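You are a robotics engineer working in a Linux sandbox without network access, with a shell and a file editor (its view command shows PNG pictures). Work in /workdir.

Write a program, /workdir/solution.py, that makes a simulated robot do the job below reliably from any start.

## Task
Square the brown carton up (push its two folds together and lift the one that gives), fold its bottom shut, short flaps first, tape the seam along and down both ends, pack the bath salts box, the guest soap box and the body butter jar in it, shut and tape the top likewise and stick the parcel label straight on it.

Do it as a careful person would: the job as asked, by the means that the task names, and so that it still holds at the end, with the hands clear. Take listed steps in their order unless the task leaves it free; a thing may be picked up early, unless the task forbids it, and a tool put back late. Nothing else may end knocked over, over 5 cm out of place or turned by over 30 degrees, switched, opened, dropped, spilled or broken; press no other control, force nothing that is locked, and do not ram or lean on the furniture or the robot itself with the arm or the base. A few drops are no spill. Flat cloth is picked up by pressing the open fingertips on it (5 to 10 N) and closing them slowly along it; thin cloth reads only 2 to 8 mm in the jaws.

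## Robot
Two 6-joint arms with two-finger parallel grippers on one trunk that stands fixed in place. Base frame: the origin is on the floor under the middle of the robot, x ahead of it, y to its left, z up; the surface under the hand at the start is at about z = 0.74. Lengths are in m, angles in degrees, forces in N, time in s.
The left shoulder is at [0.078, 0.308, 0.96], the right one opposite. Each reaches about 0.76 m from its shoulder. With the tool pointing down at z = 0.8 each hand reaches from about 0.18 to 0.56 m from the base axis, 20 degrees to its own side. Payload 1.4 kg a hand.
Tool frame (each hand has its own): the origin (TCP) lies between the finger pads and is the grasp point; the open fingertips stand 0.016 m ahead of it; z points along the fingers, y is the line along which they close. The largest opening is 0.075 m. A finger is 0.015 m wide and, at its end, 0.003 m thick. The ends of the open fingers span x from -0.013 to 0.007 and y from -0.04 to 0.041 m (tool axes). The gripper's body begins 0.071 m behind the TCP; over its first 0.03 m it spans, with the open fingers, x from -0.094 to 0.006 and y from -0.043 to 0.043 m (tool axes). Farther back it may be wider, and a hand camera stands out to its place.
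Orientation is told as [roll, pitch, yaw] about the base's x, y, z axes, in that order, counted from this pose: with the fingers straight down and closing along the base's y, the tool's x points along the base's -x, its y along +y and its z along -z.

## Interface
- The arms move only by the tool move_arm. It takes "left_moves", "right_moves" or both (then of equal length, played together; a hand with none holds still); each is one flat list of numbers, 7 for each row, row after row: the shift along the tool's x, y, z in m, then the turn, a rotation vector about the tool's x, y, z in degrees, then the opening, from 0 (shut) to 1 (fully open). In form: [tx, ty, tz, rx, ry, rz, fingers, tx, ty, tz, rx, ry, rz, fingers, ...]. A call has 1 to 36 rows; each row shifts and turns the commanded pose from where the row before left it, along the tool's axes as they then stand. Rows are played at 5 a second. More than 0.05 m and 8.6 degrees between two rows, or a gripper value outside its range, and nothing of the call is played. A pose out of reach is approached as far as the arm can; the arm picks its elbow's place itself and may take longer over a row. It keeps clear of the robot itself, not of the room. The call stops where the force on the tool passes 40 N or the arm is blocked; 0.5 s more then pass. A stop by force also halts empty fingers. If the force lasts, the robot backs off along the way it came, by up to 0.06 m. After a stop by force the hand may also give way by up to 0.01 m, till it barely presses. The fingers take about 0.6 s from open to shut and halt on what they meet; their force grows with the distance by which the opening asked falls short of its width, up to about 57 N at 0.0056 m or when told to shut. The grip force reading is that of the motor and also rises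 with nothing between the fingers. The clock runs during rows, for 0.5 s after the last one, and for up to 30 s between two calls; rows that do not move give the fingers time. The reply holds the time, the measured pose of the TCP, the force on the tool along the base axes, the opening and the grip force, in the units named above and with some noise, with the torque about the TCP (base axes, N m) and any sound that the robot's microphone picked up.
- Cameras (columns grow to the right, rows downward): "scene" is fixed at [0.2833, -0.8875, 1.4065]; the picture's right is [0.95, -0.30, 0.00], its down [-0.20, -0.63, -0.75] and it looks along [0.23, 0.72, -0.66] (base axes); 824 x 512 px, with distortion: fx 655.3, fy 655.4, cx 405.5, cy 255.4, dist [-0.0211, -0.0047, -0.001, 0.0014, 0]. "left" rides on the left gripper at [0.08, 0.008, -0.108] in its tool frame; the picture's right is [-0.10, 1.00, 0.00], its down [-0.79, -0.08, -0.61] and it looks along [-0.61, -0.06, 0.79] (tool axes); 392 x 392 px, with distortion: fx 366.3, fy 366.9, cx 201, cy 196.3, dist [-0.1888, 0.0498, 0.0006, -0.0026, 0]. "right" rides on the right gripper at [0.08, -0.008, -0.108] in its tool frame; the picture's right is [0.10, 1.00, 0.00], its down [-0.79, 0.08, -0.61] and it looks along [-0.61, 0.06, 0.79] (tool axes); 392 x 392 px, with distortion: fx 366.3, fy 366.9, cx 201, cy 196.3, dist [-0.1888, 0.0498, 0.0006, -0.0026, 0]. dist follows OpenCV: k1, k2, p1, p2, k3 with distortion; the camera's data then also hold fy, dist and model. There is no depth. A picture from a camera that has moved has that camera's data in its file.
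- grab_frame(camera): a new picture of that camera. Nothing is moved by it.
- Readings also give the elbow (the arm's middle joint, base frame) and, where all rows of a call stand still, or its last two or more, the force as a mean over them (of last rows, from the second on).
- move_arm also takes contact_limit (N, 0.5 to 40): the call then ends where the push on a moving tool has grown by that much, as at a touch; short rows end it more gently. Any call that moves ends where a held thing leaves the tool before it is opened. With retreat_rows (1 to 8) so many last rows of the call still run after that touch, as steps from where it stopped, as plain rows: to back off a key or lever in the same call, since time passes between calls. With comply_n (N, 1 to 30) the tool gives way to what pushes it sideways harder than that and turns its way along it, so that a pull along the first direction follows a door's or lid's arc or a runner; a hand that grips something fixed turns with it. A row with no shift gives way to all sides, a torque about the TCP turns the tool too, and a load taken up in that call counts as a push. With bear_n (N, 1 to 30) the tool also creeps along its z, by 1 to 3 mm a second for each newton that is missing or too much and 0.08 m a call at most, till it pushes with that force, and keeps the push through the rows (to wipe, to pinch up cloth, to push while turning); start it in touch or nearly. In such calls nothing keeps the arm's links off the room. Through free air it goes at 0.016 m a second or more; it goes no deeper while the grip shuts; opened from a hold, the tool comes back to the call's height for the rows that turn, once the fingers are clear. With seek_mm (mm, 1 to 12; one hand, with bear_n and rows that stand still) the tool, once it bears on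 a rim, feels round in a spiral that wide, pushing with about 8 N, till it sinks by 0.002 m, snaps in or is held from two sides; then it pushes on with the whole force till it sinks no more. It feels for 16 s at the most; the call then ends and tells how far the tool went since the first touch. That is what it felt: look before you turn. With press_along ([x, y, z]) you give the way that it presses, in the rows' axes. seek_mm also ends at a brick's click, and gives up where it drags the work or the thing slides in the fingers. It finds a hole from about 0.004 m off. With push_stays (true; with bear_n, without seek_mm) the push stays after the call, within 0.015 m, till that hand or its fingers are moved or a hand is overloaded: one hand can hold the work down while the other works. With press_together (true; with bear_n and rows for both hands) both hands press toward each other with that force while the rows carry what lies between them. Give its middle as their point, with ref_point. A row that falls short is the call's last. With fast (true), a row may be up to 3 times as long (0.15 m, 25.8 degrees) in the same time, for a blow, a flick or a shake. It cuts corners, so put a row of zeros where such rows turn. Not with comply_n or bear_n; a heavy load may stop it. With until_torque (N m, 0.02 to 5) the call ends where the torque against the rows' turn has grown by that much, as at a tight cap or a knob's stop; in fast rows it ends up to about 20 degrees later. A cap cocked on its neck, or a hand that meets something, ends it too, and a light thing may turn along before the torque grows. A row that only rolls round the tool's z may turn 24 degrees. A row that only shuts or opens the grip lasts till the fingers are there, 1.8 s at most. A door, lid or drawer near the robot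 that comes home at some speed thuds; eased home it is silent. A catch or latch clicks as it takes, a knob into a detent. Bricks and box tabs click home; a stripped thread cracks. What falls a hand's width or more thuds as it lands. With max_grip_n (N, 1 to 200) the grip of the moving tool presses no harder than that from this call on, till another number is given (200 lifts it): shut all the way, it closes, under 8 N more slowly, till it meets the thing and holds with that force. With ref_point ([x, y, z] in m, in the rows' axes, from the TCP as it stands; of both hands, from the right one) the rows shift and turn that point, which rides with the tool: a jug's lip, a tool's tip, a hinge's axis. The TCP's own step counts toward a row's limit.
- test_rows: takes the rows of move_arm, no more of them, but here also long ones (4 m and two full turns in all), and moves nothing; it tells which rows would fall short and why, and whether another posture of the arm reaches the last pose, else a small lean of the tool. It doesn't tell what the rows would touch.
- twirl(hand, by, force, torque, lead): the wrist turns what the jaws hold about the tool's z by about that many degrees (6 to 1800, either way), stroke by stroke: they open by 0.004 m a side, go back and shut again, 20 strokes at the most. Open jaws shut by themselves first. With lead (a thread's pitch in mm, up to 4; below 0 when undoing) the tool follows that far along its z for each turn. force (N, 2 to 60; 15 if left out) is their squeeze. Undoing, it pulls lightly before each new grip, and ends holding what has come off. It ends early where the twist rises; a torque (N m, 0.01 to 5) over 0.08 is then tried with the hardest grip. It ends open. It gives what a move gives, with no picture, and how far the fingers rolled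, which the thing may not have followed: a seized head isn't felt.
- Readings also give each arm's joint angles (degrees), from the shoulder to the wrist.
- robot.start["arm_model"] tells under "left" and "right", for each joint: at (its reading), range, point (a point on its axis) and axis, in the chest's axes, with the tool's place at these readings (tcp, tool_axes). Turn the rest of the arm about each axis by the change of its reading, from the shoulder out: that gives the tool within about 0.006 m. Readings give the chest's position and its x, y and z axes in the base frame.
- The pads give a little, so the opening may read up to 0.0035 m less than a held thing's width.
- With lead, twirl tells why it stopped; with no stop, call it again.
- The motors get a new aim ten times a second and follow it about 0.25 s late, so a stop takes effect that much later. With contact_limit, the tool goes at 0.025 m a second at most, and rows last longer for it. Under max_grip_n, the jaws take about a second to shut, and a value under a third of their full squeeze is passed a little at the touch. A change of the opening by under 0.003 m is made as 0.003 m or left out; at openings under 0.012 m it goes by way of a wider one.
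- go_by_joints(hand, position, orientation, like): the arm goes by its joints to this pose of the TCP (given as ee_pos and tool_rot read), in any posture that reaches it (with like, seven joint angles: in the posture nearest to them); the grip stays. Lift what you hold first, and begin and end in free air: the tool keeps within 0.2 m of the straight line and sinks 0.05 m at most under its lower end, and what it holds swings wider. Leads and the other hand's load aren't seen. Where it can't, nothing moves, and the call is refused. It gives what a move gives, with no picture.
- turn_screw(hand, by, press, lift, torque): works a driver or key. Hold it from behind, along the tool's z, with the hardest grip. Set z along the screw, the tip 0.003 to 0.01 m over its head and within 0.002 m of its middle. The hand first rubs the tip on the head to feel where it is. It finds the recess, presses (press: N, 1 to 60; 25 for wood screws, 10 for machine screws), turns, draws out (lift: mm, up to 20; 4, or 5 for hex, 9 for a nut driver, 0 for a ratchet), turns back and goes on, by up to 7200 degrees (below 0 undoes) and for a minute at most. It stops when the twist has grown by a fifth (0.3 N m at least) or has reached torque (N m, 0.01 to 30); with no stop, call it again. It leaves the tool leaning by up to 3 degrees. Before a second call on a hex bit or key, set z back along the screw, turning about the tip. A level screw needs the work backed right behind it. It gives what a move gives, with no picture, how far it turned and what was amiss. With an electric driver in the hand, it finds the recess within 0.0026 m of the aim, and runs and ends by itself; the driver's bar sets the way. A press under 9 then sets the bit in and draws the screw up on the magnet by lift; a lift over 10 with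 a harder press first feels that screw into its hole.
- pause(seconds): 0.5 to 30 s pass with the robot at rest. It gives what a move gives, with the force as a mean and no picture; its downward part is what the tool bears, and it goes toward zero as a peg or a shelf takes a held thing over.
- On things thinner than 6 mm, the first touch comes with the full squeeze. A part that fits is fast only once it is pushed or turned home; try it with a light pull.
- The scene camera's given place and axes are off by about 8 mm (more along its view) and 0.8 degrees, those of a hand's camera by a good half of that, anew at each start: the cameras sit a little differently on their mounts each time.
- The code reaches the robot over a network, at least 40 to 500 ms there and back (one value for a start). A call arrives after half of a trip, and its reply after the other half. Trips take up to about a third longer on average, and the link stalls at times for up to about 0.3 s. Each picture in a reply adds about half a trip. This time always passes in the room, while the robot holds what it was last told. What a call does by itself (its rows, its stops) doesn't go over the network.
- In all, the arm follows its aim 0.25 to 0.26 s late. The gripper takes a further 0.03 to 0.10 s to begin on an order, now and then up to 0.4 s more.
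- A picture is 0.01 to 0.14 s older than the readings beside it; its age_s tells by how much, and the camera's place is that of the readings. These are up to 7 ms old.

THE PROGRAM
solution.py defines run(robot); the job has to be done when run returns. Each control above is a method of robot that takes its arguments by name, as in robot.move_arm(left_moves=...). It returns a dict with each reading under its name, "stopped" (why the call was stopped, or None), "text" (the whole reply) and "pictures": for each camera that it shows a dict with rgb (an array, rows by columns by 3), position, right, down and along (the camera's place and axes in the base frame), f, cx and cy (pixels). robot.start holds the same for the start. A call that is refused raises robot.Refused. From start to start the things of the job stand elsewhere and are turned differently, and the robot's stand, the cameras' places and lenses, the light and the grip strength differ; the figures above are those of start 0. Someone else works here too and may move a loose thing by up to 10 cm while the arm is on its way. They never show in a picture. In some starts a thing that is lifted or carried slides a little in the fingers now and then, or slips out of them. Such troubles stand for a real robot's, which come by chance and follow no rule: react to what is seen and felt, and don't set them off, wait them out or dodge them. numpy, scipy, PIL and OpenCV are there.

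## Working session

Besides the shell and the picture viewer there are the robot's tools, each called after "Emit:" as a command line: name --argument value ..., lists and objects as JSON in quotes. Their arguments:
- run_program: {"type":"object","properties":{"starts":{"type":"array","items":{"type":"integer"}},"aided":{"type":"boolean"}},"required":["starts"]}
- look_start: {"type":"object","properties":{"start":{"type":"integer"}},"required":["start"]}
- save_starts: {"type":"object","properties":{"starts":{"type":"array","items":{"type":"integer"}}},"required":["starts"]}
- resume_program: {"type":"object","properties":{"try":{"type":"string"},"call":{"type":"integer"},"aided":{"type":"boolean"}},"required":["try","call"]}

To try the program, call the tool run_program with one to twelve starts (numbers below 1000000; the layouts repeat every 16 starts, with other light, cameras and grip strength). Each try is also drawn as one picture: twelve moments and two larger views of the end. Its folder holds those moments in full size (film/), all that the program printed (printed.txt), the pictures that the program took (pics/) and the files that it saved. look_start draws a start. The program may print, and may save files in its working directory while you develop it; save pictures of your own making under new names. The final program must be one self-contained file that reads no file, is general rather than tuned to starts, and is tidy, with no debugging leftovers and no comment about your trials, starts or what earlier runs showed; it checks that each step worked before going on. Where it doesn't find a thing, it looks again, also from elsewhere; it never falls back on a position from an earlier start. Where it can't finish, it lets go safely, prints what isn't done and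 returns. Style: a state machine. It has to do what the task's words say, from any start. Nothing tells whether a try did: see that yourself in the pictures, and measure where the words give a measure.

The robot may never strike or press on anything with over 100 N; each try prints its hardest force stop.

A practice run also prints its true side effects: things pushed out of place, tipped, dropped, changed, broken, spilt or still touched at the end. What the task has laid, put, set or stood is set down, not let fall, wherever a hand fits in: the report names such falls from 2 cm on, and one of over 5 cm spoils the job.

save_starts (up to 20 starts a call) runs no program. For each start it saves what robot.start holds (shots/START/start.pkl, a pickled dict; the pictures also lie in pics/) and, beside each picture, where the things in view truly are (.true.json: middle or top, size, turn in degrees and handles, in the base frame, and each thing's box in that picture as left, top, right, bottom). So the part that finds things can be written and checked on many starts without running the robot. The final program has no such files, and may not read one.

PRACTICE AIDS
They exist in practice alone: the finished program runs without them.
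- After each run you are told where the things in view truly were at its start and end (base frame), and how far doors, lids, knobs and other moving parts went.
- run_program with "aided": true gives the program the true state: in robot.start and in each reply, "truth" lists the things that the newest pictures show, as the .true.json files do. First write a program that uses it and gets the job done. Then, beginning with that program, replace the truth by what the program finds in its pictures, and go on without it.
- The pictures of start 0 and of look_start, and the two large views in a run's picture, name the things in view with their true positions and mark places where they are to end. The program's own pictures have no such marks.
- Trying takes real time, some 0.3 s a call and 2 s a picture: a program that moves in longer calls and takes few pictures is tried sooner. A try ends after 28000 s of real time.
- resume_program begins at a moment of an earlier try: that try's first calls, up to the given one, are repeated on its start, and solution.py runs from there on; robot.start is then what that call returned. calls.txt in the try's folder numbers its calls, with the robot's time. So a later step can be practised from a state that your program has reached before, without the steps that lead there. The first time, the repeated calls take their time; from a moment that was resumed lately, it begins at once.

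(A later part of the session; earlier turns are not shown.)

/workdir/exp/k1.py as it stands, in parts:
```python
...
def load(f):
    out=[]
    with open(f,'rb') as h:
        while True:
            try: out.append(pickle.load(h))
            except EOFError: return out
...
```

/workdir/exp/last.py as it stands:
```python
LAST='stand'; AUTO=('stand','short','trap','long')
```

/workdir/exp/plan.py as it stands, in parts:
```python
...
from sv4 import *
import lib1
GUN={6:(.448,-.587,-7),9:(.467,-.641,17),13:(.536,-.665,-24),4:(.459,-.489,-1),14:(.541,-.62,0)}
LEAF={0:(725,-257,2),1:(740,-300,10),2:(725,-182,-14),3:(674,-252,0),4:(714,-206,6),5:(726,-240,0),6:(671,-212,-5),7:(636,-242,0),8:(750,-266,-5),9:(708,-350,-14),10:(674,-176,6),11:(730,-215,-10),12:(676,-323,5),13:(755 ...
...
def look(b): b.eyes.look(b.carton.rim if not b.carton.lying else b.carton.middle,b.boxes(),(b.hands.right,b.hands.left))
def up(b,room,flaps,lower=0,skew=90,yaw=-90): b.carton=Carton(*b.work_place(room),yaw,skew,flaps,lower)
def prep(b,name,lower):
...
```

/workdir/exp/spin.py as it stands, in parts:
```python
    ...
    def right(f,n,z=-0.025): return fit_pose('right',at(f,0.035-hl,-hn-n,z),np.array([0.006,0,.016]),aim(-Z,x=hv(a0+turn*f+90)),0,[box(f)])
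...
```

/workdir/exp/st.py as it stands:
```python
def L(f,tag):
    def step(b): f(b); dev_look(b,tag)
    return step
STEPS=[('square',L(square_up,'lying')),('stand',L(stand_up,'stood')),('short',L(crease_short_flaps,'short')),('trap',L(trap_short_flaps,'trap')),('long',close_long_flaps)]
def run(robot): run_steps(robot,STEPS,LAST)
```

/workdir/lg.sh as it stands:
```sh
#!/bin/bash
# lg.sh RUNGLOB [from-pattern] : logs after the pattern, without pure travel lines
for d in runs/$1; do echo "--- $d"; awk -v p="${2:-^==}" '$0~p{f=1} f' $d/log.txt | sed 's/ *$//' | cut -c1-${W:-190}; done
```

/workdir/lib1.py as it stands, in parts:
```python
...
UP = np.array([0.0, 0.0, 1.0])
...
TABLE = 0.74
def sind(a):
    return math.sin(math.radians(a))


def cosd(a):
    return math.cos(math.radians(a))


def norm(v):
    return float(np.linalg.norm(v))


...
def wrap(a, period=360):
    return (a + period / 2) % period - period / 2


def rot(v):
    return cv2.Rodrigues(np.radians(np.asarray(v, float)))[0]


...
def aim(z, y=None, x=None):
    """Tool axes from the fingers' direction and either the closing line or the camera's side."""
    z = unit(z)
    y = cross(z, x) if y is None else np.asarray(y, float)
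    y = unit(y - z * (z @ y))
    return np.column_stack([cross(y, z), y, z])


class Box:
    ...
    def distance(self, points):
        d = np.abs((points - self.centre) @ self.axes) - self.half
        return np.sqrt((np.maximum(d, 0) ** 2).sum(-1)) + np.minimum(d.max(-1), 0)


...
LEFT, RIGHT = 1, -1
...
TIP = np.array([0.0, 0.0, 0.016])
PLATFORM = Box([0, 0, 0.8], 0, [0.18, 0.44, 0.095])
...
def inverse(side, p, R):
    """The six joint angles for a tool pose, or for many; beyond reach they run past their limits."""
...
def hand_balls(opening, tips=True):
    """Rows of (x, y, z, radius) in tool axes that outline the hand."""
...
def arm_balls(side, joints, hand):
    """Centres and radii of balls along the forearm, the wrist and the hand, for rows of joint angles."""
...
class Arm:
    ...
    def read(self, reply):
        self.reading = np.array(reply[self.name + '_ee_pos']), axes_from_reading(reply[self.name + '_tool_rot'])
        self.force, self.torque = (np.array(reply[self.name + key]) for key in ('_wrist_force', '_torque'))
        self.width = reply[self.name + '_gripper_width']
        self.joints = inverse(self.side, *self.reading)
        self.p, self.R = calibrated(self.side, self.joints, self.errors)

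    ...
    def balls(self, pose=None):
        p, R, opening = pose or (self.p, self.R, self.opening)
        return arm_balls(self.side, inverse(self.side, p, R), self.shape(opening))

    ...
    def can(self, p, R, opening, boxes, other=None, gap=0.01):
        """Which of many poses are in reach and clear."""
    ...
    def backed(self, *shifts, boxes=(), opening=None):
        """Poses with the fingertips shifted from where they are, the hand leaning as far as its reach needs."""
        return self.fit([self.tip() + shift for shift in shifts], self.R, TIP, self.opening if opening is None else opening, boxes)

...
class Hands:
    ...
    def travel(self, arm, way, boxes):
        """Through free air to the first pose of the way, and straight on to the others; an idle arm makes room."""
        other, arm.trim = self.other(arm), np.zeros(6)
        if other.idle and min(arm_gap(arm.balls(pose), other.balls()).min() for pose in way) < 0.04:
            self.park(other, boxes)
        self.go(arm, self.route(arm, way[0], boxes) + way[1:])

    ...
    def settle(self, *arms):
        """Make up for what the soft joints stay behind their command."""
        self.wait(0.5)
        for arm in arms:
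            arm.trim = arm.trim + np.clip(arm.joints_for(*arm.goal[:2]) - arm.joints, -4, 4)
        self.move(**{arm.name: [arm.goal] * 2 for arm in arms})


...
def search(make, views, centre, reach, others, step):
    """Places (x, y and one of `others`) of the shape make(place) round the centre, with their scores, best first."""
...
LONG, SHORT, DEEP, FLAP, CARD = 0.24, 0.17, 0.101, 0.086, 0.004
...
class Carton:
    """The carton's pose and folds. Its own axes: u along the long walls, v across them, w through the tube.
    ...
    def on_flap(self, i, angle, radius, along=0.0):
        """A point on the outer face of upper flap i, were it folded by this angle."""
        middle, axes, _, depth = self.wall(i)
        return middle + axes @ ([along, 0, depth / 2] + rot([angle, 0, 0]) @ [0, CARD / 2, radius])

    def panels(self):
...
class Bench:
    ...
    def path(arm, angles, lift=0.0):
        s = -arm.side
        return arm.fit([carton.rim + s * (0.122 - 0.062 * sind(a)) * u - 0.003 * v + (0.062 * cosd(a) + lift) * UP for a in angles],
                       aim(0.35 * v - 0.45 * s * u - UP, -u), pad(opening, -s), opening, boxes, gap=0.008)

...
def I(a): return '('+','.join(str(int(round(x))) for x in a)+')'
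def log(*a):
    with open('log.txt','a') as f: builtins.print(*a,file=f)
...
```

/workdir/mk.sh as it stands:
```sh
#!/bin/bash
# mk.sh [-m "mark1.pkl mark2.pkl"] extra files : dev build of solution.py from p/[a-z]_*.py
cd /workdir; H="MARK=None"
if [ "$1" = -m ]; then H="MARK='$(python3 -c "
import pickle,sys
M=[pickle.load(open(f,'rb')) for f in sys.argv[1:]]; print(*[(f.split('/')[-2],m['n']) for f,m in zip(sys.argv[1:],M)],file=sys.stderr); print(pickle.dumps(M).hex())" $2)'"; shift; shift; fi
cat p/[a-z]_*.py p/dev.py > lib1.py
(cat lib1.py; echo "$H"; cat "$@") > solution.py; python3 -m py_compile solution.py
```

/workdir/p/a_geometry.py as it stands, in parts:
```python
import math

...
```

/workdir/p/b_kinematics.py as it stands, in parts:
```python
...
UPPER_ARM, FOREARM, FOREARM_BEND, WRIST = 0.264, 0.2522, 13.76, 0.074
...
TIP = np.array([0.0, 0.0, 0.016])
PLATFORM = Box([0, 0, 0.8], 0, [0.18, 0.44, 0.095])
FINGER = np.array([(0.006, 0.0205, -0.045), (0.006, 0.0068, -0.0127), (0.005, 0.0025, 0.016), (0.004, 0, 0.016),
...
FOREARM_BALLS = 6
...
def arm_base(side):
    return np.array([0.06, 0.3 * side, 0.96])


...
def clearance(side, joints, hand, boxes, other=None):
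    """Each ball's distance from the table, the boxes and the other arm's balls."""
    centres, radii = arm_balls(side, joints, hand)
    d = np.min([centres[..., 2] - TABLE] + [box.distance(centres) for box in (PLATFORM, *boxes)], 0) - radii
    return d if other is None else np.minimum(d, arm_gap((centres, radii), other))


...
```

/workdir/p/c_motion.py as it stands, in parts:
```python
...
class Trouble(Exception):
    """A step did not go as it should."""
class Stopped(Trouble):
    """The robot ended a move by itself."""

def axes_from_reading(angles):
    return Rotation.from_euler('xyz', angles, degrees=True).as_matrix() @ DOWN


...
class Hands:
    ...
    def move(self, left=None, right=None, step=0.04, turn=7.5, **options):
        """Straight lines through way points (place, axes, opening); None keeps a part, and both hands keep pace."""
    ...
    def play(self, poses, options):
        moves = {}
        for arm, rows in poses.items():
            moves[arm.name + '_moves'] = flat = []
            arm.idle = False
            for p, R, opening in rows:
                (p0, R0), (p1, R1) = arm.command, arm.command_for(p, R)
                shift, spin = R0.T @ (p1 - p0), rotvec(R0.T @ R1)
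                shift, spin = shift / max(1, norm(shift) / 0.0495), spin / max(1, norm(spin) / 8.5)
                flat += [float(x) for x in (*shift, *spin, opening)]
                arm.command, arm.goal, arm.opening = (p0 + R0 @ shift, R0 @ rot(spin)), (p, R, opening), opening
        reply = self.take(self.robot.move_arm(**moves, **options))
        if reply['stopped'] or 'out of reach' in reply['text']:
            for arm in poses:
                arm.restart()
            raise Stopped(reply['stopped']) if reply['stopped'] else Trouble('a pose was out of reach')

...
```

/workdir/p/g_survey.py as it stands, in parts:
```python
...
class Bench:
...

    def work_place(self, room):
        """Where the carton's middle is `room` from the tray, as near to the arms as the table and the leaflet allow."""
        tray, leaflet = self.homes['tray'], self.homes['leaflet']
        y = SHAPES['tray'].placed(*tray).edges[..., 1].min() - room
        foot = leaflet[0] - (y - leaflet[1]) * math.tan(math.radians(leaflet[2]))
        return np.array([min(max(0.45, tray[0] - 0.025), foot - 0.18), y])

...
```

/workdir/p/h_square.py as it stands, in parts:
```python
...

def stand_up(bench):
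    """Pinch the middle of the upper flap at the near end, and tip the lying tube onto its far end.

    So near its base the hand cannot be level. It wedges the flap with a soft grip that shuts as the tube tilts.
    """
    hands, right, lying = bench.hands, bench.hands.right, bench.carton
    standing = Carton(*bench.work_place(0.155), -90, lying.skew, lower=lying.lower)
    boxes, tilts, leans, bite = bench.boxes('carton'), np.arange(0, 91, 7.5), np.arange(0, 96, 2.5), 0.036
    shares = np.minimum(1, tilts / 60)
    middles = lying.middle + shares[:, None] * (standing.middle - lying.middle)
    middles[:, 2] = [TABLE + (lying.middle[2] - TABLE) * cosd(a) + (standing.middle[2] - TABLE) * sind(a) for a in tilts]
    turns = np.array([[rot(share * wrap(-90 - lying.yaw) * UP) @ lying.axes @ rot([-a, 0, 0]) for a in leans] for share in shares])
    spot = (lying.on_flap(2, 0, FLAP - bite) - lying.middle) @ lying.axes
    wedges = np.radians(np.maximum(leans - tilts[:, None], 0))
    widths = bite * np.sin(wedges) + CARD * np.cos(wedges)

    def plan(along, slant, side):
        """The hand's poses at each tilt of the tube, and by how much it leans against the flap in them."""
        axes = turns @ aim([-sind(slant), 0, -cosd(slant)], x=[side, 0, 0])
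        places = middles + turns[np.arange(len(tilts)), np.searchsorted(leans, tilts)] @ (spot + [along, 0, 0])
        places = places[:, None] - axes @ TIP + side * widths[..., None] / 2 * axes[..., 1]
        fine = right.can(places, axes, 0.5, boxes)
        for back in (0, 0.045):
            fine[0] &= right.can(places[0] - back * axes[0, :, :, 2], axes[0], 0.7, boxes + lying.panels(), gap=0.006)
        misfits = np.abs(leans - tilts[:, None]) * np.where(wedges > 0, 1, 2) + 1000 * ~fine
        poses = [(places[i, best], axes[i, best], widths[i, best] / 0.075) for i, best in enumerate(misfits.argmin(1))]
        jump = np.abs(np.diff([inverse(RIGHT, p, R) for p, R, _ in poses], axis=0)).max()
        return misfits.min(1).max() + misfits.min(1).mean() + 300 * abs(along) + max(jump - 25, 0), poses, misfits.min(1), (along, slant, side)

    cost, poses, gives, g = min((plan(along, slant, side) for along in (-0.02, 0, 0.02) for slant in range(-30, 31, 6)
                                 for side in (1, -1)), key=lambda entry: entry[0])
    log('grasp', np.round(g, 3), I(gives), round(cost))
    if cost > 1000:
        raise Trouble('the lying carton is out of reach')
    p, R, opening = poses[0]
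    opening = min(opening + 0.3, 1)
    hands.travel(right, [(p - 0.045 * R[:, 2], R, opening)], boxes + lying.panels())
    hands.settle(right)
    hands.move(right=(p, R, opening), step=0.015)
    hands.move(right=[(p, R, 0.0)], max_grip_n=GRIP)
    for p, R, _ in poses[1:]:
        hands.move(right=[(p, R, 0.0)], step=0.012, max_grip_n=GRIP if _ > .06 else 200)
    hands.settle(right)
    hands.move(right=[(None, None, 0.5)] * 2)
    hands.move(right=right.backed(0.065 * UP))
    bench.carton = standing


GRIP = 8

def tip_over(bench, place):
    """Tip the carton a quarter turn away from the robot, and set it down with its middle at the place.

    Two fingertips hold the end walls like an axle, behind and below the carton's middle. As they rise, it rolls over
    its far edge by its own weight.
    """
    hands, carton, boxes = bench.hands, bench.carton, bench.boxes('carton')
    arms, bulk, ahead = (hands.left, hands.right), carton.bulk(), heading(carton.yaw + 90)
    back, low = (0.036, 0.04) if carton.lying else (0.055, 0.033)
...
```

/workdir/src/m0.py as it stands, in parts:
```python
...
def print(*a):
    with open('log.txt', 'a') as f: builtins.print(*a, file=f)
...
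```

Emit:
run_program --starts '[5]'

```text
start 5: the program ran to its end; ended at 22 s after 302 calls; force stops 0; side effects: none; picture: runs/085_start5/film.png
truly, at the start (base frame, m): brown carton middle [0.511, -0.173, 0.742], turned -94.0 degrees; bath salts box middle [0.54, 0.1, 0.763], turned -90.0 degrees; brown carton inside top [0.466, -0.17, 0.828], turned -94.0 degrees; guest soap box middle [0.445, 0.142, 0.759], turned -90.0 degrees; body butter jar middle [0.445, 0.045, 0.764], turned -90.0 degrees; parcel label middle [0.684, 0.07, 0.815], turned -90.0 degrees; brown carton left bottom flap middle [0.424, -0.132, 0.749], turned to 0.0 degrees (shut 90.0, open 0.0); brown carton front bottom flap middle [0.417, -0.166, 0.742], turned to 0.0 degrees (shut 90.0, open 0.0); brown carton back bottom flap middle [0.406, -0.336, 0.752], turned to 0.0 degrees (shut 90.0, open 0.0); brown carton left wall middle [0.513, -0.138, 0.749], turned to 2.0 degrees (shut 90.0, open 0.0); brown carton right bottom flap middle [0.408, -0.371, 0.745], turned to -0.0 degrees (shut 90.0, open 0.0); brown carton back wall middle [0.5, -0.342, 0.752], turned to 178.0 degrees (shut 90.0, open 0.0); brown carton right wall middle [0.497, -0.377, 0.745], turned to 2.0 degrees (shut 90.0, open 0.0); brown carton left top flap middle [0.603, -0.144, 0.749], turned to 0.0 degrees (shut 90.0, open 0.0); brown carton front top flap middle [0.605, -0.179, 0.742], turned to 0.0 degrees (shut 90.0, open 0.0); toiletries tray middle [0.49, 0.1, 0.745], turned -90.0 degrees
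truly, at the end (base frame, m): bath salts box middle [0.54, 0.1, 0.763], turned -90.0 degrees; guest soap box middle [0.445, 0.142, 0.759], turned -90.0 degrees; body butter jar middle [0.445, 0.045, 0.764], turned -90.0 degrees; parcel label middle [0.684, 0.07, 0.815], turned -90.0 degrees; brown carton back bottom flap middle [0.406, -0.336, 0.752], turned to 0.0 degrees (shut 90.0, open 0.0); brown carton right bottom flap middle [0.408, -0.371, 0.745], turned to -0.0 degrees (shut 90.0, open 0.0); brown carton back wall middle [0.5, -0.342, 0.752], turned to 178.0 degrees (shut 90.0, open 0.0); brown carton right wall middle [0.497, -0.377, 0.745], turned to 2.0 degrees (shut 90.0, open 0.0); brown carton front bottom flap middle [0.417, -0.166, 0.742], turned to 0.0 degrees (shut 90.0, open 0.0); brown carton right top flap middle [0.587, -0.383, 0.745], turned to -0.0 degrees (shut 90.0, open 0.0); brown carton back top flap middle [0.593, -0.348, 0.752], turned to 0.0 degrees (shut 90.0, open 0.0); blue tape gun middle [0.541, -0.57, 0.769], turned 0.0 degrees; brown carton left bottom flap middle [0.424, -0.132, 0.749], turned to 0.0 degrees (shut 90.0, open 0.0); brown carton left wall middle [0.513, -0.138, 0.749], turned to 2.0 degrees (shut 90.0, open 0.0); toiletries tray middle [0.49, 0.1, 0.745], turned -90.0 degrees; brown carton front top flap middle [0.605, -0.179, 0.742], turned to 0.0 degrees (shut 90.0, open 0.0)
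truly, parts that move: brown carton left bottom flap turns from 90 (shut) to 0 (open) degrees: 0 at the start, 0 to 0 on the way, 0 at the end; brown carton front bottom flap turns from 90 (shut) to 0 (open) degrees: 0 at the start, 0 to 0 on the way, 0 at the end; brown carton back bottom flap turns from 90 (shut) to 0 (open) degrees: 0 at the start, 0 to 0 on the way, 0 at the end; brown carton left wall turns from 90 (shut) to 0 (open) degrees: 2 at the start, 2 to 2 on the way, 2 at the end; brown carton right bottom flap turns from 90 (shut) to 0 (open) degrees: -0 at the start, -0 to -0 on the way, -0 at the end; brown carton back wall turns from 90 (shut) to 0 (open) degrees: 178 at the start, 178 to 178 on the way, 178 at the end; brown carton right wall turns from 90 (shut) to 0 (open) degrees: 2 at the start, 2 to 2 on the way, 2 at the end; brown carton left top flap turns from 90 (shut) to 0 (open) degrees: 0 at the start, 0 to 0 on the way, 0 at the end
```

```bash
cd /workdir && python3 - <<'E'
import pickle,re,collections
B=pickle.load(open('runs/085_start5/body.pkl','rb'))
for b in B[:5]: print(b[2][:500]); print()
print(collections.Counter(re.sub(r'[-\d.]+','N',m) for b in B for m in re.findall(r'row \d+: ([^;]*);',b[2])[:1]))
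E
```

```text
every row is in reach

every row is in reach

right hand would fall short: row 31, 32, 33, 34, 35, 36 (row 31: the arm would meet the robot's body; short by 0.004 m and 3.0 degrees; no clear posture reaches the last pose from here)

every row is in reach

every row is in reach

Counter({"the arm would meet the robot's body": 86, "the arm can't take that pose from this posture": 4})
```

```bash
cd /workdir && cat > exp/body2.py <<'E'
import sys,pickle,re; sys.path[:0]=['/workdir','/workdir/exp']
from lib1 import *
B=pickle.load(open('runs/085_start5/body.pkl','rb')); good=[]; bad=[]
for side,J,t in B:
    m=re.search(r"row (\d+): the arm would meet the robot's body",t); m2=re.search(r'short: row (\d+)',t)
    k=int(m2.group(1))-1 if m2 else 36
    good+=[j for j in J[max(0,k-12):k]]
    if m: bad.append(J[int(m.group(1))-1])
good,bad=np.array(good),np.array(bad)
def plat(J): c,r=arm_balls(-1,J,hand_balls(1)); return (PLATFORM.distance(c)-r)
if __name__=='__main__':
    print('good plat',np.sort(plat(good).min(1))[:10])
    import matplotlib; matplotlib.use('Agg')
E
python3 - <<'E'
import sys; sys.path[:0]=['/workdir','/workdir/exp']
from body2 import *
print('good plat',np.sort(plat(good).min(1))[:10]); d=plat(bad).min(1); print(np.sort(d).round(3))
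for j in bad[d>.02][np.argsort(bad[d>.02][:,0])]:
    c,r=arm_balls(-1,j,hand_balls(1)); c=c[0]; k=(c[5:,0]-r[5:]).argmin()+5; print(I(j),k,I(c[k]*1000),r[k])
E
```

```text
good plat [-0.0483 -0.0428 -0.0404 -0.0385 -0.0376 -0.0366 -0.0365 -0.0361 -0.0361 -0.0352]
[-0.059 -0.05  -0.048 -0.044 -0.043 -0.042 -0.041 -0.04  -0.038 -0.038 -0.037 -0.036 -0.036 -0.035 -0.035 -0.035 -0.034 -0.034 -0.032 -0.032 -0.031 -0.031 -0.029 -0.029 -0.029 -0.028 -0.027 -0.027
 -0.027 -0.027 -0.026 -0.026 -0.026 -0.025 -0.025 -0.024 -0.024 -0.022 -0.022 -0.022 -0.022 -0.022 -0.022 -0.021 -0.021 -0.021 -0.021 -0.021 -0.02  -0.02  -0.02  -0.02  -0.02  -0.019 -0.018 -0.017
 -0.017 -0.016 -0.015 -0.014 -0.008 -0.006 -0.005  0.006  0.018  0.019  0.026  0.05   0.057  0.161  0.277  0.28   0.28   0.283  0.287  0.287  0.288  0.289  0.291  0.292  0.292  0.293  0.294  0.294
  0.294  0.294]
(55,-15,138,79,150,10) 49 (92,-297,1074) 0.02
(58,-3,60,-41,38,5) 24 (46,-85,1505) 0.0
(63,-7,49,44,23,-73) 26 (25,-93,1418) 0.0
(63,-11,41,54,26,-67) 26 (-7,-150,1442) 0.0
(63,9,56,-76,53,98) 11 (11,-76,1559) 0.0
(64,-12,74,-16,39,29) 11 (18,24,1467) 0.0
(65,-3,50,-36,69,66) 49 (31,-49,1488) 0.02
(68,0,134,75,30,-16) 11 (-54,-128,1002) 0.0
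(69,-13,72,-19,69,-36) 26 (46,-49,1518) 0.0
(69,-13,77,-20,28,-29) 26 (6,-80,1440) 0.0
(71,-21,89,-32,63,33) 23 (14,-54,1458) 0.0
(71,-1,53,74,28,62) 11 (-35,8,1372) 0.0
(73,-7,61,-40,62,82) 49 (-21,-86,1456) 0.02
(74,-17,90,-23,24,-79) 10 (-3,16,1484) 0.0
(74,-8,99,52,22,-59) 12 (-23,12,1123) 0.0
(76,-6,134,14,39,87) 9 (-37,14,973) 0.0
(77,-1,38,12,118,62) 49 (41,0,1516) 0.02
(83,-6,73,-27,126,74) 49 (18,51,1491) 0.02
(85,-19,90,-14,109,82) 49 (-29,1,1413) 0.02
(93,-18,65,-32,137,23) 7 (55,-207,1493) 0.04
```

```bash
cd /workdir && python3 - <<'E'
s=open('p/b_kinematics.py').read()
s=s.replace("""    d = np.min([centres[..., 2] - TABLE] + [box.distance(centres) for box in (PLATFORM, *boxes)], 0) - radii
""","""    d = np.min([centres[..., 2] - TABLE] + [box.distance(centres) for box in (PLATFORM, MAST, *boxes)], 0) - radii
    upper, beyond = centres[:, :1] - arm_base(side), centres[:, FOREARM_BALLS:] - arm_base(side)
    beside = beyond - upper * np.clip((beyond * upper).sum(-1, keepdims=True) / UPPER_ARM ** 2, -0.3, 1)
    d[:, FOREARM_BALLS:] = np.minimum(d[:, FOREARM_BALLS:], np.linalg.norm(beside, axis=-1) - radii[FOREARM_BALLS:] - 0.04)
""").replace("PLATFORM = Box([0, 0, 0.8], 0, [0.18, 0.44, 0.095])","PLATFORM, MAST = Box([0, 0, 0.8], 0, [0.175, 0.44, 0.09]), Box([-0.1, 0, 1.3], 0, [0.13, 0.13, 0.5])")
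s=s.replace("Each ball's distance from the table, the boxes and the other arm's balls.","Each ball's distance from the table, the robot, the boxes and the other arm's balls.")
open('p/b_kinematics.py','w').write(s)
E
./mk.sh exp/st.py; python3 - <<'E'
import sys; sys.path[:0]=['/workdir','/workdir/exp']
from body2 import *
f=lambda J:clearance(-1,np.array(J),hand_balls(1),[]).min(1)
print(np.sort(f(bad))[-12:], f([[ 69.899,-15.4506,131.0689,77.6408,140.3379,30.5956],[ 73.2627,-7.5552,142.08,58.4898,147.2494,-1.7209],(55,-15,138,79,150,10)]), (f(good)<0).mean())
for j in bad[f(bad)>0]: print(I(j))
E
```

```text
[-0.0123 -0.012  -0.0119 -0.0104 -0.0085 -0.0082 -0.0078 -0.0073 -0.0048 -0.0041  0.0159  0.0162] [ 0.0019  0.0039 -0.0108] 0.10888888888888888
(58,-3,60,-41,38,5)
(69,-13,72,-19,69,-36)
```

```bash
cd /workdir && sed -i 's/Box(\[-0.1, 0, 1.3\], 0, \[0.13, 0.13, 0.5\])/Box([-0.09, 0, 1.3], 0, [0.14, 0.13, 0.5])/' p/b_kinematics.py && python3 - <<'E'
s=open('/workdir/p/h_square.py').read()
s=s.replace("""            fine[0] &= right.can(places[0] - back * axes[0, :, :, 2], axes[0], 0.7, boxes + lying.panels(), gap=0.006)""","""            fine[0] &= right.can(places[0] - back * axes[0, :, :, 2], axes[0], 0.7, boxes + lying.panels())""")
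open('/workdir/p/h_square.py','w').write(s)
E
./mk.sh -m "runs/082_start5/mark_square.pkl runs/082_start6/mark_square.pkl runs/081_start13/mark_square.pkl" exp/st.py exp/last.py; python3 exp/plan.py stand_up 3 6 7 9 10 12
```

```text
stand_up
  3 grasp [  0 -12   1] (32,18,5,0,0,0,0,0,0,0,10,25,35) 45 3s
  6 grasp [  0 -18   1] (45,15,2,0,0,0,0,0,0,5,15,30,45) 57 3s
  7 grasp [  0 -12   1] (38,22,8,0,0,0,0,0,0,0,10,25,35) 48 3s
  9 grasp [ 0.02 24.   -1.  ] (15,10,2,0,0,0,0,0,0,0,0,10,20) 30 3s
  10 grasp [ 0.02 30.   -1.  ] (52,38,30,18,0,0,0,0,0,0,0,0,5) 69 3s
  12 grasp [ 0.02 24.   -1.  ] (12,8,0,0,0,0,0,0,0,0,0,10,20) 30 3s('082_start5', 101) ('082_start6', 101) ('081_start13', 140)
```

Emit:
resume_program --try "082_start6" --call 101 --aided true

```text
start 6: the program ran to its end; ended at 230 s after 13 calls; force stops 0; side effects: pc carton back bottom is still touched; picture: runs/086_start6/film.png
truly, at the start (base frame, m): brown carton middle [0.374, -0.185, 0.742], turned -92.0 degrees; bath salts box middle [0.44, 0.097, 0.763], turned -87.0 degrees; brown carton inside top [0.33, -0.183, 0.828], turned -92.0 degrees; guest soap box middle [0.343, 0.133, 0.759], turned -87.0 degrees; body butter jar middle [0.349, 0.036, 0.764], turned -87.0 degrees; parcel label middle [0.562, 0.106, 0.815], turned -91.0 degrees; brown carton left wall middle [0.375, -0.15, 0.749], turned to 2.0 degrees (shut 90.0, open 0.0); brown carton left bottom flap middle [0.285, -0.147, 0.749], turned to 0.0 degrees (shut 90.0, open 0.0); brown carton front bottom flap middle [0.28, -0.182, 0.742], turned to 0.0 degrees (shut 90.0, open 0.0); toiletries tray middle [0.39, 0.094, 0.745], turned -87.0 degrees; brown carton left top flap middle [0.465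, -0.152, 0.749], turned to 0.0 degrees (shut 90.0, open 0.0); brown carton front top flap middle [0.468, -0.187, 0.742], turned to 0.0 degrees (shut 90.0, open 0.0); brown carton back wall middle [0.369, -0.355, 0.752], turned to 178.0 degrees (shut 90.0, open 0.0); brown carton back bottom flap middle [0.276, -0.352, 0.752], turned to 0.0 degrees (shut 90.0, open 0.0); brown carton right wall middle [0.369, -0.39, 0.745], turned to 2.0 degrees (shut 90.0, open 0.0); brown carton back top flap middle [0.463, -0.357, 0.752], turned to 0.0 degrees (shut 90.0, open 0.0)
truly, at the end (base frame, m): brown carton middle [0.384, -0.225, 0.75], turned -94.0 degrees; bath salts box middle [0.44, 0.097, 0.763], turned -87.0 degrees; brown carton inside top [0.35, -0.223, 0.842], turned -94.0 degrees; guest soap box middle [0.343, 0.133, 0.759], turned -87.0 degrees; body butter jar middle [0.349, 0.036, 0.764], turned -87.0 degrees; parcel label middle [0.562, 0.106, 0.815], turned -91.0 degrees; brown carton back bottom flap middle [0.311, -0.235, 0.94], turned to -9.5 degrees (shut 90.0, open 0.0); brown carton back wall middle [0.402, -0.242, 0.922], turned to 95.2 degrees (shut 90.0, open 0.0); brown carton right bottom flap middle [0.295, -0.349, 0.846], turned to -0.0 degrees (shut 90.0, open 0.0); brown carton left bottom flap middle [0.313, -0.105, 0.847], turned to -0.0 degrees (shut 90.0, open 0.0); brown carton front bottom flap middle [0.291, -0.218, 0.761], turned to 0.3 degrees (shut 90.0, open 0.0); brown carton right wall middle [0.384, -0.355, 0.836], turned to 84.8 degrees (shut 90.0, open 0.0); brown carton left wall middle [0.402, -0.112, 0.837], turned to 84.8 degrees (shut 90.0, open 0.0); brown carton back top flap middle [0.495, -0.249, 0.912], turned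 to -0.0 degrees (shut 90.0, open 0.0); brown carton right top flap middle [0.474, -0.361, 0.826], turned to -0.0 degrees (shut 90.0, open 0.0); brown carton left top flap middle [0.491, -0.118, 0.827], turned to -0.0 degrees (shut 90.0, open 0.0)
truly, parts that move: brown carton left wall turns from 90 (shut) to 0 (open) degrees: 2 at the start, 2 to 86.3 on the way, 84.8 at the end; brown carton left bottom flap turns from 90 (shut) to 0 (open) degrees: 0 at the start, 0 to 0 on the way, -0 at the end; brown carton front bottom flap turns from 90 (shut) to 0 (open) degrees: 0 at the start, 0 to 0.3 on the way, 0.3 at the end; brown carton left top flap turns from 90 (shut) to 0 (open) degrees: 0 at the start, 0 to 0 on the way, -0 at the end; brown carton front top flap turns from 90 (shut) to 0 (open) degrees: 0 at the start, 0 to 4.8 on the way, 4.4 at the end; brown carton back wall turns from 90 (shut) to 0 (open) degrees: 178 at the start, 93.7 to 178 on the way, 95.2 at the end; brown carton back bottom flap turns from 90 (shut) to 0 (open) degrees: 0 at the start, -11.3 to 0 on the way, -9.5 at the end; brown carton right wall turns from 90 (shut) to 0 (open) degrees: 2 at the start, 2 to 86.3 on the way, 84.8 at the end
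```

```bash
cd /workdir && ./lg.sh "086*"
```

```text
--- runs/086_start6
== stand
grasp [  0 -18   1] (40,15,2,0,0,0,0,0,0,5,20,30,45) 57
#104 R(237,-225,934)e(-3,0,-1)f(0,1,0)w49 lie(382,-231,-92,86)(0,0,0,0) t0 z828
#107 R(240,-224,936)e(0,0,1)f(-1,0,2)w49 lie(382,-231,-92,86)(0,0,0,0) t0 z828
#109 R(271,-242,907)e(-2,-3,-1)f(0,5,0)w49 lie(382,-231,-92,86)(0,0,0,0) t0 z828
#111 R(275,-242,912)e(2,-2,4)f(-1,-1,0)w23 lie(384,-230,-92,85)(0,0,-1,0) t0 z828
#113 R(299,-231,944)e(0,0,3)f(0,-4,0)w4 lie(390,-223,-94,85)(0,0,-11,0) t6 z835 stopped in row 4 (right hand): the held thing left the tool; the commanded pose is now the measured one
TROUBLE stand stopped in row 4 (right hand): the held thing left the tool; the commanded pose is now the measured one
MARK trouble 113
```

```bash
cd /workdir && python3 - <<'E'
s=open('/workdir/p/h_square.py').read()
s=s.replace("""    for p, R, _ in poses[1:]:
        hands.move(right=[(p, R, 0.0)], step=0.012, max_grip_n=GRIP if _ > .06 else 200)
""","""    for p, R, _ in poses[1:6]:
        with contextlib.suppress(Slipped):
            hands.move(right=[(p, R, 0.0)], step=0.012)
    if not 0.001 < right.width < 0.012:
        raise Trouble('the flap is not between the fingers')
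    for p, R, _ in poses[6:]:
        hands.move(right=[(p, R, 0.0)], step=0.015, max_grip_n=200)
""")
open('/workdir/p/h_square.py','w').write(s)
s=open('/workdir/p/c_motion.py').read()
s=s.replace('''def axes_from_reading''','''class Slipped(Stopped):
    """What the fingers held has become thinner or is gone."""


def axes_from_reading''').replace("""            raise Stopped(reply['stopped']) if reply['stopped'] else Trouble('a pose was out of reach')""","""            if not reply['stopped']:
                raise Trouble('a pose was out of reach')
            raise (Slipped if 'left the tool' in reply['stopped'] else Stopped)(reply['stopped'])""")
open('/workdir/p/c_motion.py','w').write(s)
E
head -12 p/a_geometry.py; sed -i 's/^import math/import contextlib\nimport math/' p/a_geometry.py; ./mk.sh -m "runs/082_start5/mark_square.pkl runs/082_start6/mark_square.pkl runs/081_start13/mark_square.pkl" exp/st.py exp/last.py
```

```text
import math

import cv2
import numpy as np
from scipy.optimize import least_squares
from scipy.spatial.transform import Rotation

# ---------------------------------------------------------------- geometry

UP = np.array([0.0, 0.0, 1.0])
DOWN = np.diag([-1.0, 1.0, -1.0])
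TABLE = 0.74('082_start5', 101) ('082_start6', 101) ('081_start13', 140)
```

Emit:
resume_program --try "082_start6" --call 101 --aided true

```text
start 6: the program ran to its end; ended at 260 s after 50 calls; force stops 0; side effects: none; picture: runs/087_start6/film.png
truly, at the start (base frame, m): brown carton middle [0.374, -0.185, 0.742], turned -92.0 degrees; bath salts box middle [0.44, 0.097, 0.763], turned -87.0 degrees; brown carton inside top [0.33, -0.183, 0.828], turned -92.0 degrees; guest soap box middle [0.343, 0.133, 0.759], turned -87.0 degrees; body butter jar middle [0.349, 0.036, 0.764], turned -87.0 degrees; parcel label middle [0.562, 0.106, 0.815], turned -91.0 degrees; brown carton left wall middle [0.375, -0.15, 0.749], turned to 2.0 degrees (shut 90.0, open 0.0); brown carton left bottom flap middle [0.285, -0.147, 0.749], turned to 0.0 degrees (shut 90.0, open 0.0); brown carton front bottom flap middle [0.28, -0.182, 0.742], turned to 0.0 degrees (shut 90.0, open 0.0); toiletries tray middle [0.39, 0.094, 0.745], turned -87.0 degrees; brown carton left top flap middle [0.465, -0.152, 0.749], turned to 0.0 degrees (shut 90.0, open 0.0); brown carton front top flap middle [0.468, -0.187, 0.742], turned to 0.0 degrees (shut 90.0, open 0.0); brown carton back wall middle [0.369, -0.355, 0.752], turned to 178.0 degrees (shut 90.0, open 0.0); brown carton back bottom flap middle [0.276, -0.352, 0.752], turned to 0.0 degrees (shut 90.0, open 0.0); brown carton right wall middle [0.369, -0.39, 0.745], turned to 2.0 degrees (shut 90.0, open 0.0); brown carton back top flap middle [0.463, -0.357, 0.752], turned to 0.0 degrees (shut 90.0, open 0.0)
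truly, at the end (base frame, m): brown carton middle [0.364, -0.177, 0.876], turned -85.0 degrees; bath salts box middle [0.44, 0.097, 0.763], turned -87.0 degrees; brown carton inside top [0.451, -0.17, 0.921], turned -85.0 degrees; guest soap box middle [0.343, 0.133, 0.759], turned -87.0 degrees; body butter jar middle [0.349, 0.036, 0.764], turned -87.0 degrees; parcel label middle [0.562, 0.106, 0.815], turned -91.0 degrees; brown carton right bottom flap middle [0.461, -0.293, 0.966], turned to -0.0 degrees (shut 90.0, open 0.0); brown carton front bottom flap middle [0.365, -0.177, 0.97], turned to 0.4 degrees (shut 90.0, open 0.0); brown carton back bottom flap middle [0.53, -0.167, 0.97], turned to 10.9 degrees (shut 90.0, open 0.0); brown carton left bottom flap middle [0.441, -0.05, 0.966], turned to -0.3 degrees (shut 90.0, open 0.0); brown carton right wall middle [0.461, -0.293, 0.876], turned to 88.6 degrees (shut 90.0, open 0.0); brown carton back wall middle [0.538, -0.166, 0.876], turned to 91.4 degrees (shut 90.0, open 0.0); brown carton left wall middle [0.441, -0.05, 0.876], turned to 88.6 degrees (shut 90.0, open 0.0); brown carton right top flap middle [0.461, -0.293, 0.787], turned to -0.0 degrees (shut 90.0, open 0.0); brown carton front top flap middle [0.365, -0.177, 0.783], turned to 1.2 degrees (shut 90.0, open 0.0); brown carton back top flap middle [0.538, -0.166, 0.783], turned to -0.6 degrees (shut 90.0, open 0.0)
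truly, parts that move: brown carton left wall turns from 90 (shut) to 0 (open) degrees: 2 at the start, 2 to 95.1 on the way, 88.6 at the end; brown carton left bottom flap turns from 90 (shut) to 0 (open) degrees: 0 at the start, -0.3 to 0 on the way, -0.3 at the end; brown carton front bottom flap turns from 90 (shut) to 0 (open) degrees: 0 at the start, 0 to 0.4 on the way, 0.4 at the end; brown carton left top flap turns from 90 (shut) to 0 (open) degrees: 0 at the start, 0 to 0.1 on the way, 0.1 at the end; brown carton front top flap turns from 90 (shut) to 0 (open) degrees: 0 at the start, 0 to 11.3 on the way, 1.2 at the end; brown carton back wall turns from 90 (shut) to 0 (open) degrees: 178 at the start, 84.9 to 178 on the way, 91.4 at the end; brown carton back bottom flap turns from 90 (shut) to 0 (open) degrees: 0 at the start, -12.3 to 27.3 on the way, 10.9 at the end; brown carton right wall turns from 90 (shut) to 0 (open) degrees: 2 at the start, 2 to 95.1 on the way, 88.6 at the end
```

```bash
cd /workdir && ./lg.sh "087*"
```

```text
--- runs/087_start6
== stand
grasp [  0 -18   1] (40,15,2,0,0,0,0,0,0,5,20,30,45) 57
#104 R(237,-225,934)e(-3,-1,-1)f(0,2,-1)w49 lie(382,-231,-92,86)(0,0,0,0) t0 z828
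#107 R(240,-224,935)e(0,0,0)f(0,-2,2)w49 lie(382,-231,-92,86)(0,0,0,0) t0 z828
#109 R(271,-242,907)e(-1,-2,0)f(0,4,0)w49 lie(382,-231,-92,86)(0,0,0,0) t0 z828
#111 R(276,-241,912)e(3,-2,4)f(-3,-2,0)w23 lie(384,-230,-92,86)(0,0,-2,0) t0 z828
#113 R(300,-231,943)e(0,0,2)f(1,-1,-2)w4 lie(391,-223,-94,85)(0,0,-12,0) t6 z834 stopped in row 4 (right hand): the held thing left the tool; the commanded pose is now the measured one
#115 R(322,-223,967)e(-2,-1,-3)f(-1,6,-1)w3 up(408,-222,-93,78)(-3,0,0,0) t13 z853
#117 R(347,-215,991)e(-1,-1,-2)f(0,-1,-4)w3 up(418,-211,-93,81)(0,0,0,0) t21 z869
#119 R(373,-205,1010)e(0,0,-1)f(-2,-3,-1)w3 up(429,-199,-93,83)(0,0,0,0) t28 z880
#121 R(399,-195,1025)e(2,1,1)f(-3,-4,-2)w3 up(440,-188,-93,84)(0,0,0,0) t34 z888
#123 R(425,-185,1035)e(2,1,3)f(-3,-3,-3)w3 up(451,-178,-92,85)(2,0,0,0) t40 z894
#125 R(453,-176,1040)e(4,1,5)f(-3,-4,-2)w3 legs(464,-174,-93,90)(0,0,0,0) t46 z897
#127 R(483,-166,1040)e(8,2,6)f(-4,-3,-1)w3 legs(478,-169,-92,95)(0,0,0,0) t52 z896
#129 R(504,-166,1036)e(11,2,9)f(-5,-3,1)w3 legs(489,-168,-93,96)(0,0,0,0) t57 z896
#131 R(522,-167,1029)e(13,1,14)f(-4,-3,4)w3 legs(502,-169,-93,95)(0,0,0,0) t62 z896
#133 R(546,-165,1018)e(21,3,20)f(-3,-3,7)w3 legs(518,-168,-93,95)(0,0,0,0) t69 z893
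#135 R(567,-166,1003)e(28,2,25)f(-1,-3,10)w3 legs(533,-169,-94,95)(0,0,22,0) t76 z888
#138 R(545,-165,978)e(7,2,1)f(4,2,12)w3 legs(487,-169,-92,95)(0,0,27,0) t90 z876
#140 R(523,-167,962)e(-13,1,-14)f(3,2,5)w38 legs(458,-169,-87,90)(0,0,12,0) t90 z877
#142 R(506,-166,1005)e(-15,0,-21)f(8,3,4)w38 legs(452,-168,-85,89)(0,0,11,0) t89 z878
#145 R(419,-253,1124)e(-4,-3,-2)f(2,2,4)w75 legs(455,-168,-85,89)(0,0,11,0) t90 z876
#147 L(335,56,1159)e(1,-2,3)f(4,-1,1)w75 legs(455,-168,-85,89)(0,0,11,0) t90 z876
LOOK stood legs(455,-168,-85,89)(0,0,11,0)
MARK stand 151
```

```bash
cd /workdir && python3 - <<'E'
s=open('/workdir/p/h_square.py').read()
i,j=s.index('def stand_up'),s.index('def tip_over')
s=s[:i]+'''def stand_up(bench):
    """Pinch the middle of the upper flap at the near end, and tip the lying tube onto its far end.

    So near its base the hand cannot be level. It wedges the flap with a soft grip that shuts as the tube tilts.
    """
    hands, right, lying = bench.hands, bench.hands.right, bench.carton
    standing = Carton(*bench.work_place(0.155, nearest=0.38), -90, lying.skew, lower=lying.lower)
    boxes, tilts, leans, bite = bench.boxes('carton'), np.arange(0, 91, 7.5), np.arange(0, 101, 2.5), 0.036
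    shares = np.minimum(1, tilts / 60)
    middles = lying.middle + shares[:, None] * (standing.middle - lying.middle)
    middles[:, 2] = [TABLE + (lying.middle[2] - TABLE) * cosd(a) + (standing.middle[2] - TABLE) * sind(a) for a in tilts]
    middles[:, 2] += np.interp(tilts, (30, 60, 80, 90), (0, 0.005, 0.008, 0.002))
    turns = np.array([[rot(share * wrap(-90 - lying.yaw) * UP) @ lying.axes @ rot([-a, 0, 0]) for a in leans] for share in shares])
    spot = (lying.on_flap(2, 0, FLAP - bite) - lying.middle) @ lying.axes
    wedges, leads = np.radians(np.maximum(leans - tilts[:, None], 0) * (tilts[:, None] < 55)), np.clip((tilts - 30) / 6, 0, 5)
    widths = bite * np.sin(wedges) + CARD * np.cos(wedges)

    def plan(along, slant, side):
        """How awkward this pinch is, and the hand's pose at each tilt of the tube."""
        axes = turns @ aim([-sind(slant), 0, -cosd(slant)], x=[side, 0, 0])
        places = middles + turns[np.arange(len(tilts)), np.searchsorted(leans, tilts)] @ (spot + [along, 0, 0])
        places = places[:, None] - axes @ TIP + side * widths[..., None] / 2 * axes[..., 1]
        fine = right.can(places, axes, 0.5, boxes)
        for back in (0, 0.045):
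            fine[0] &= right.can(places[0] - back * axes[0, :, :, 2], axes[0], 0.7, boxes + lying.panels())
        ahead = leans - (tilts + leads)[:, None]
        misfits = np.maximum(ahead, -2.5 * ahead) + 1000 * ~fine
        poses = [(places[i, best], axes[i, best], widths[i, best] / 0.075) for i, best in enumerate(misfits.argmin(1))]
        jump = np.abs(np.diff([inverse(RIGHT, p, R) for p, R, _ in poses], axis=0)).max()
        return misfits.min(1).max() + misfits.min(1).mean() + 300 * abs(along) + max(jump - 25, 0), poses, leans[misfits.argmin(1)], (along, slant, side)

    cost, poses, gives, g = min((plan(along, slant, side) for along in (-0.02, 0, 0.02) for slant in range(-30, 31, 6)
                                 for side in (1, -1)), key=lambda entry: entry[0])
    log('grasp', np.round(g, 3), I(gives), round(cost))
    if cost > 1000:
        raise Trouble('the lying carton is out of reach')
    p, R, opening = poses[0]
    opening, poses = min(opening + 0.3, 1), [(p, R, 0.0) for p, R, _ in poses]
    hands.travel(right, [(p - 0.045 * R[:, 2], R, opening)], boxes + lying.panels())
    hands.settle(right)
    hands.move(right=(p, R, opening), step=0.015)
    hands.move(right=poses[0], max_grip_n=8)
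    for pose in poses[1:6]:
        with contextlib.suppress(Slipped):
            hands.move(right=pose, step=0.012)
    if not 0.001 < right.width < 0.012:
        raise Trouble('the flap is not between the fingers')
    hands.move(right=poses[6:-1], step=0.015, max_grip_n=200)
    hands.move(right=[poses[-1], (None, None, 0.3), (None, None, 0.5)], step=0.01)
    hands.move(right=right.backed(0.065 * UP))
    bench.carton = standing


'''+s[j:]
open('/workdir/p/h_square.py','w').write(s)
s=open('/workdir/p/g_survey.py').read()
s=s.replace("def work_place(self, room):","def work_place(self, room, nearest=0.45):").replace("max(0.45, tray[0]","max(nearest, tray[0]")
open('/workdir/p/g_survey.py','w').write(s)
s=open('/workdir/exp/plan.py').read()
s=s.replace("b.carton=Carton(*b.work_place(room),yaw","b.carton=Carton(*b.work_place(room,float(os.environ.get('NEAR',.45))),yaw").replace("import lib1\n","import lib1,os\n")
open('/workdir/exp/plan.py','w').write(s)
E
./mk.sh -m "runs/082_start5/mark_square.pkl runs/082_start6/mark_square.pkl runs/081_start13/mark_square.pkl" exp/st.py exp/last.py; python3 exp/plan.py stand_up & NEAR=.38 python3 exp/plan.py crease_short_flaps,trap_short_flaps,close_long_flaps 3 6 7 9 10 12 > /tmp/o.txt; wait; cat /tmp/o.txt
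```

```text
stand_up
  0 grasp [ 0.02 30.   -1.  ] (45,38,30,22,30,40,48,58,65,72,78,78,80) 63 TROUBLE#9 the flap is not between the fingers 3s
  1 grasp [ 0 18 -1] (38,32,28,22,30,40,48,58,65,72,78,78,80) 49 TROUBLE#9 the flap is not between the fingers 3s
  2 grasp [ 0 18  1] (38,30,25,22,30,40,48,58,65,72,75,75,78) 56 TROUBLE#9 the flap is not between the fingers 3s
  3 grasp [  0 -12   1] (32,28,20,22,30,40,48,58,65,70,70,72,75) 64 TROUBLE#9 the flap is not between the fingers 3s
  4 grasp [ 0.02 30.   -1.  ] (45,40,35,35,32,40,48,58,65,72,80,88,92) 60 TROUBLE#9 the flap is not between the fingers 3s
  5 grasp [ 0.02 30.   -1.  ] (42,35,30,22,30,40,48,58,65,72,80,80,82) 59 TROUBLE#9 the flap is not between the fingers 3s
  6 grasp [ -0.02 -12.     1.  ] (42,25,18,22,30,40,48,58,65,70,72,72,78) 63 TROUBLE#9 the flap is not between the fingers 2s
  7 grasp [-0.02 -6.    1.  ] (38,30,25,22,30,40,48,58,65,72,75,78,80) 55 TROUBLE#9 the flap is not between the fingers 2s
  8 grasp [ 0.02 30.   -1.  ] (38,32,25,22,30,40,48,58,65,72,80,80,80) 54 TROUBLE#9 the flap is not between the fingers 3s
  9 grasp [ 0.02 24.   -1.  ] (15,18,18,22,30,40,48,58,65,72,78,80,82) 44 TROUBLE#9 the flap is not between the fingers 2s
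  10 grasp [ 0.02 30.   -1.  ] (52,48,50,50,45,40,48,58,65,72,80,88,92) 72 TROUBLE#9 the flap is not between the fingers 3s
  11 grasp [ 0.02 30.   -1.  ] (32,28,22,22,30,40,48,58,65,72,80,80,82) 47 TROUBLE#10 the flap is not between the fingers 3s
  12 grasp [ 0 18 -1] (30,30,28,32,35,40,48,58,65,72,80,82,85) 39 TROUBLE#9 the flap is not between the fingers 3s
  13 grasp [ 0 12 -1] (20,12,15,22,30,40,48,58,65,72,72,75,75) 60 TROUBLE#9 the flap is not between the fingers 3s
  14 grasp [ 0 24 -1] (40,32,28,22,30,40,48,58,65,72,78,80,80) 51 TROUBLE#10 the flap is not between the fingers 3s
  15 grasp [ 0 24 -1] (40,32,28,22,30,40,48,58,65,72,78,80,80) 51 TROUBLE#9 the flap is not between the fingers 3s
crease_short_flaps
trap_short_flaps
  3 lean 20 3s
  6 lean 20 3s
  7 lean 20 3s
  9 lean 20 4s
  10 lean 20 2s
  12 lean 20 4s
close_long_flaps('082_start5', 101) ('082_start6', 101) ('081_start13', 140)
```

```bash
cd /workdir && python3 - <<'E'
s=open('/workdir/p/h_square.py').read()
s=s.replace("""    hands.move(right=poses[6:-1], step=0.015, max_grip_n=200)
    hands.move(right=[poses[-1], (None, None, 0.3), (None, None, 0.5)], step=0.01)
    hands.move(right=right.backed(0.065 * UP))
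""","""    hands.move(right=poses[6:-2], step=0.015, max_grip_n=200)
    hands.move(right=[(None, None, 0.2)] + [(p, R, 0.4) for p, R, _ in poses[-2:]], step=0.006)
    hands.move(right=right.backed(0.065 * UP, opening=0.55))
""")
open('/workdir/p/h_square.py','w').write(s)
E
echo "LAST='long'; AUTO=('stand','short','trap','long')" > exp/last.py
./mk.sh -m "runs/082_start5/mark_square.pkl runs/082_start6/mark_square.pkl runs/081_start13/mark_square.pkl" exp/st.py exp/last.py
```

```text
('082_start5', 101) ('082_start6', 101) ('081_start13', 140)
```

Emit:
resume_program --try "082_start5" --call 101 --aided true

```text
start 5: the program ran to its end; ended at 328 s after 119 calls; force stops 0; side effects: pc carton left bottom is still touched; pc carton back bottom is still touched; picture: runs/088_start5/film.png
truly, at the start (base frame, m): brown carton middle [0.511, -0.173, 0.742], turned -94.0 degrees; bath salts box middle [0.54, 0.1, 0.763], turned -90.0 degrees; brown carton inside top [0.466, -0.17, 0.828], turned -94.0 degrees; guest soap box middle [0.445, 0.142, 0.759], turned -90.0 degrees; body butter jar middle [0.445, 0.045, 0.764], turned -90.0 degrees; parcel label middle [0.684, 0.07, 0.815], turned -90.0 degrees; brown carton left bottom flap middle [0.424, -0.132, 0.749], turned to 0.0 degrees (shut 90.0, open 0.0); brown carton front bottom flap middle [0.417, -0.166, 0.742], turned to 0.0 degrees (shut 90.0, open 0.0); brown carton back bottom flap middle [0.406, -0.336, 0.752], turned to 0.0 degrees (shut 90.0, open 0.0); brown carton left wall middle [0.513, -0.138, 0.749], turned to 2.0 degrees (shut 90.0, open 0.0); brown carton right bottom flap middle [0.408, -0.371, 0.745], turned to -0.0 degrees (shut 90.0, open 0.0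); brown carton back wall middle [0.5, -0.342, 0.752], turned to 178.0 degrees (shut 90.0, open 0.0); brown carton right wall middle [0.497, -0.377, 0.745], turned to 2.0 degrees (shut 90.0, open 0.0); brown carton left top flap middle [0.603, -0.144, 0.749], turned to 0.0 degrees (shut 90.0, open 0.0); brown carton front top flap middle [0.605, -0.179, 0.742], turned to 0.0 degrees (shut 90.0, open 0.0); toiletries tray middle [0.49, 0.1, 0.745], turned -90.0 degrees
truly, at the end (base frame, m): brown carton middle [0.356, -0.078, 0.884], turned -127.0 degrees; brown carton inside top [0.426, -0.132, 0.925], turned -127.0 degrees; parcel label middle [0.684, 0.07, 0.815], turned -90.0 degrees; brown carton left bottom flap middle [0.474, -0.069, 0.922], turned to 97.0 degrees (shut 90.0, open 0.0); brown carton left wall middle [0.499, -0.034, 0.88], turned to 89.7 degrees (shut 90.0, open 0.0); brown carton back bottom flap middle [0.488, -0.179, 0.969], turned to 15.0 degrees (shut 90.0, open 0.0); brown carton back wall middle [0.493, -0.184, 0.876], turned to 90.3 degrees (shut 90.0, open 0.0); brown carton front bottom flap middle [0.37, -0.088, 0.975], turned to 18.1 degrees (shut 90.0, open 0.0); brown carton right bottom flap middle [0.378, -0.195, 0.933], turned to 81.4 degrees (shut 90.0, open 0.0); brown carton left top flap middle [0.496, -0.031, 0.79], turned to -0.9 degrees (shut 90.0, open 0.0); brown carton back top flap middle [0.491, -0.182, 0.783], turned to -2.2 degrees (shut 90.0, open 0.0); brown carton right wall middle [0.351, -0.227, 0.88], turned to 89.7 degrees (shut 90.0, open 0.0); brown carton front top flap middle [0.354, -0.076, 0.79], turned to 1.4 degrees (shut 90.0, open 0.0); brown carton right top flap middle [0.347, -0.226, 0.79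], turned to -1.0 degrees (shut 90.0, open 0.0); toiletries tray middle [0.488, 0.115, 0.745], turned -94.0 degrees; label feeder middle [0.71, 0.07, 0.777], turned -90.0 degrees
truly, parts that move: brown carton left bottom flap turns from 90 (shut) to 0 (open) degrees: 0 at the start, 0 to 109.1 on the way, 97 at the end; brown carton front bottom flap turns from 90 (shut) to 0 (open) degrees: 0 at the start, 0 to 27.4 on the way, 18.1 at the end; brown carton back bottom flap turns from 90 (shut) to 0 (open) degrees: 0 at the start, -12 to 51 on the way, 15 at the end; brown carton left wall turns from 90 (shut) to 0 (open) degrees: 2 at the start, 2 to 90.1 on the way, 89.7 at the end; brown carton right bottom flap turns from 90 (shut) to 0 (open) degrees: -0 at the start, -0 to 106.8 on the way, 81.4 at the end; brown carton back wall turns from 90 (shut) to 0 (open) degrees: 178 at the start, 89.9 to 178 on the way, 90.3 at the end; brown carton right wall turns from 90 (shut) to 0 (open) degrees: 2 at the start, 2 to 90.1 on the way, 89.7 at the end; brown carton left top flap turns from 90 (shut) to 0 (open) degrees: 0 at the start, -1 to 3.2 on the way, -0.9 at the end
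```

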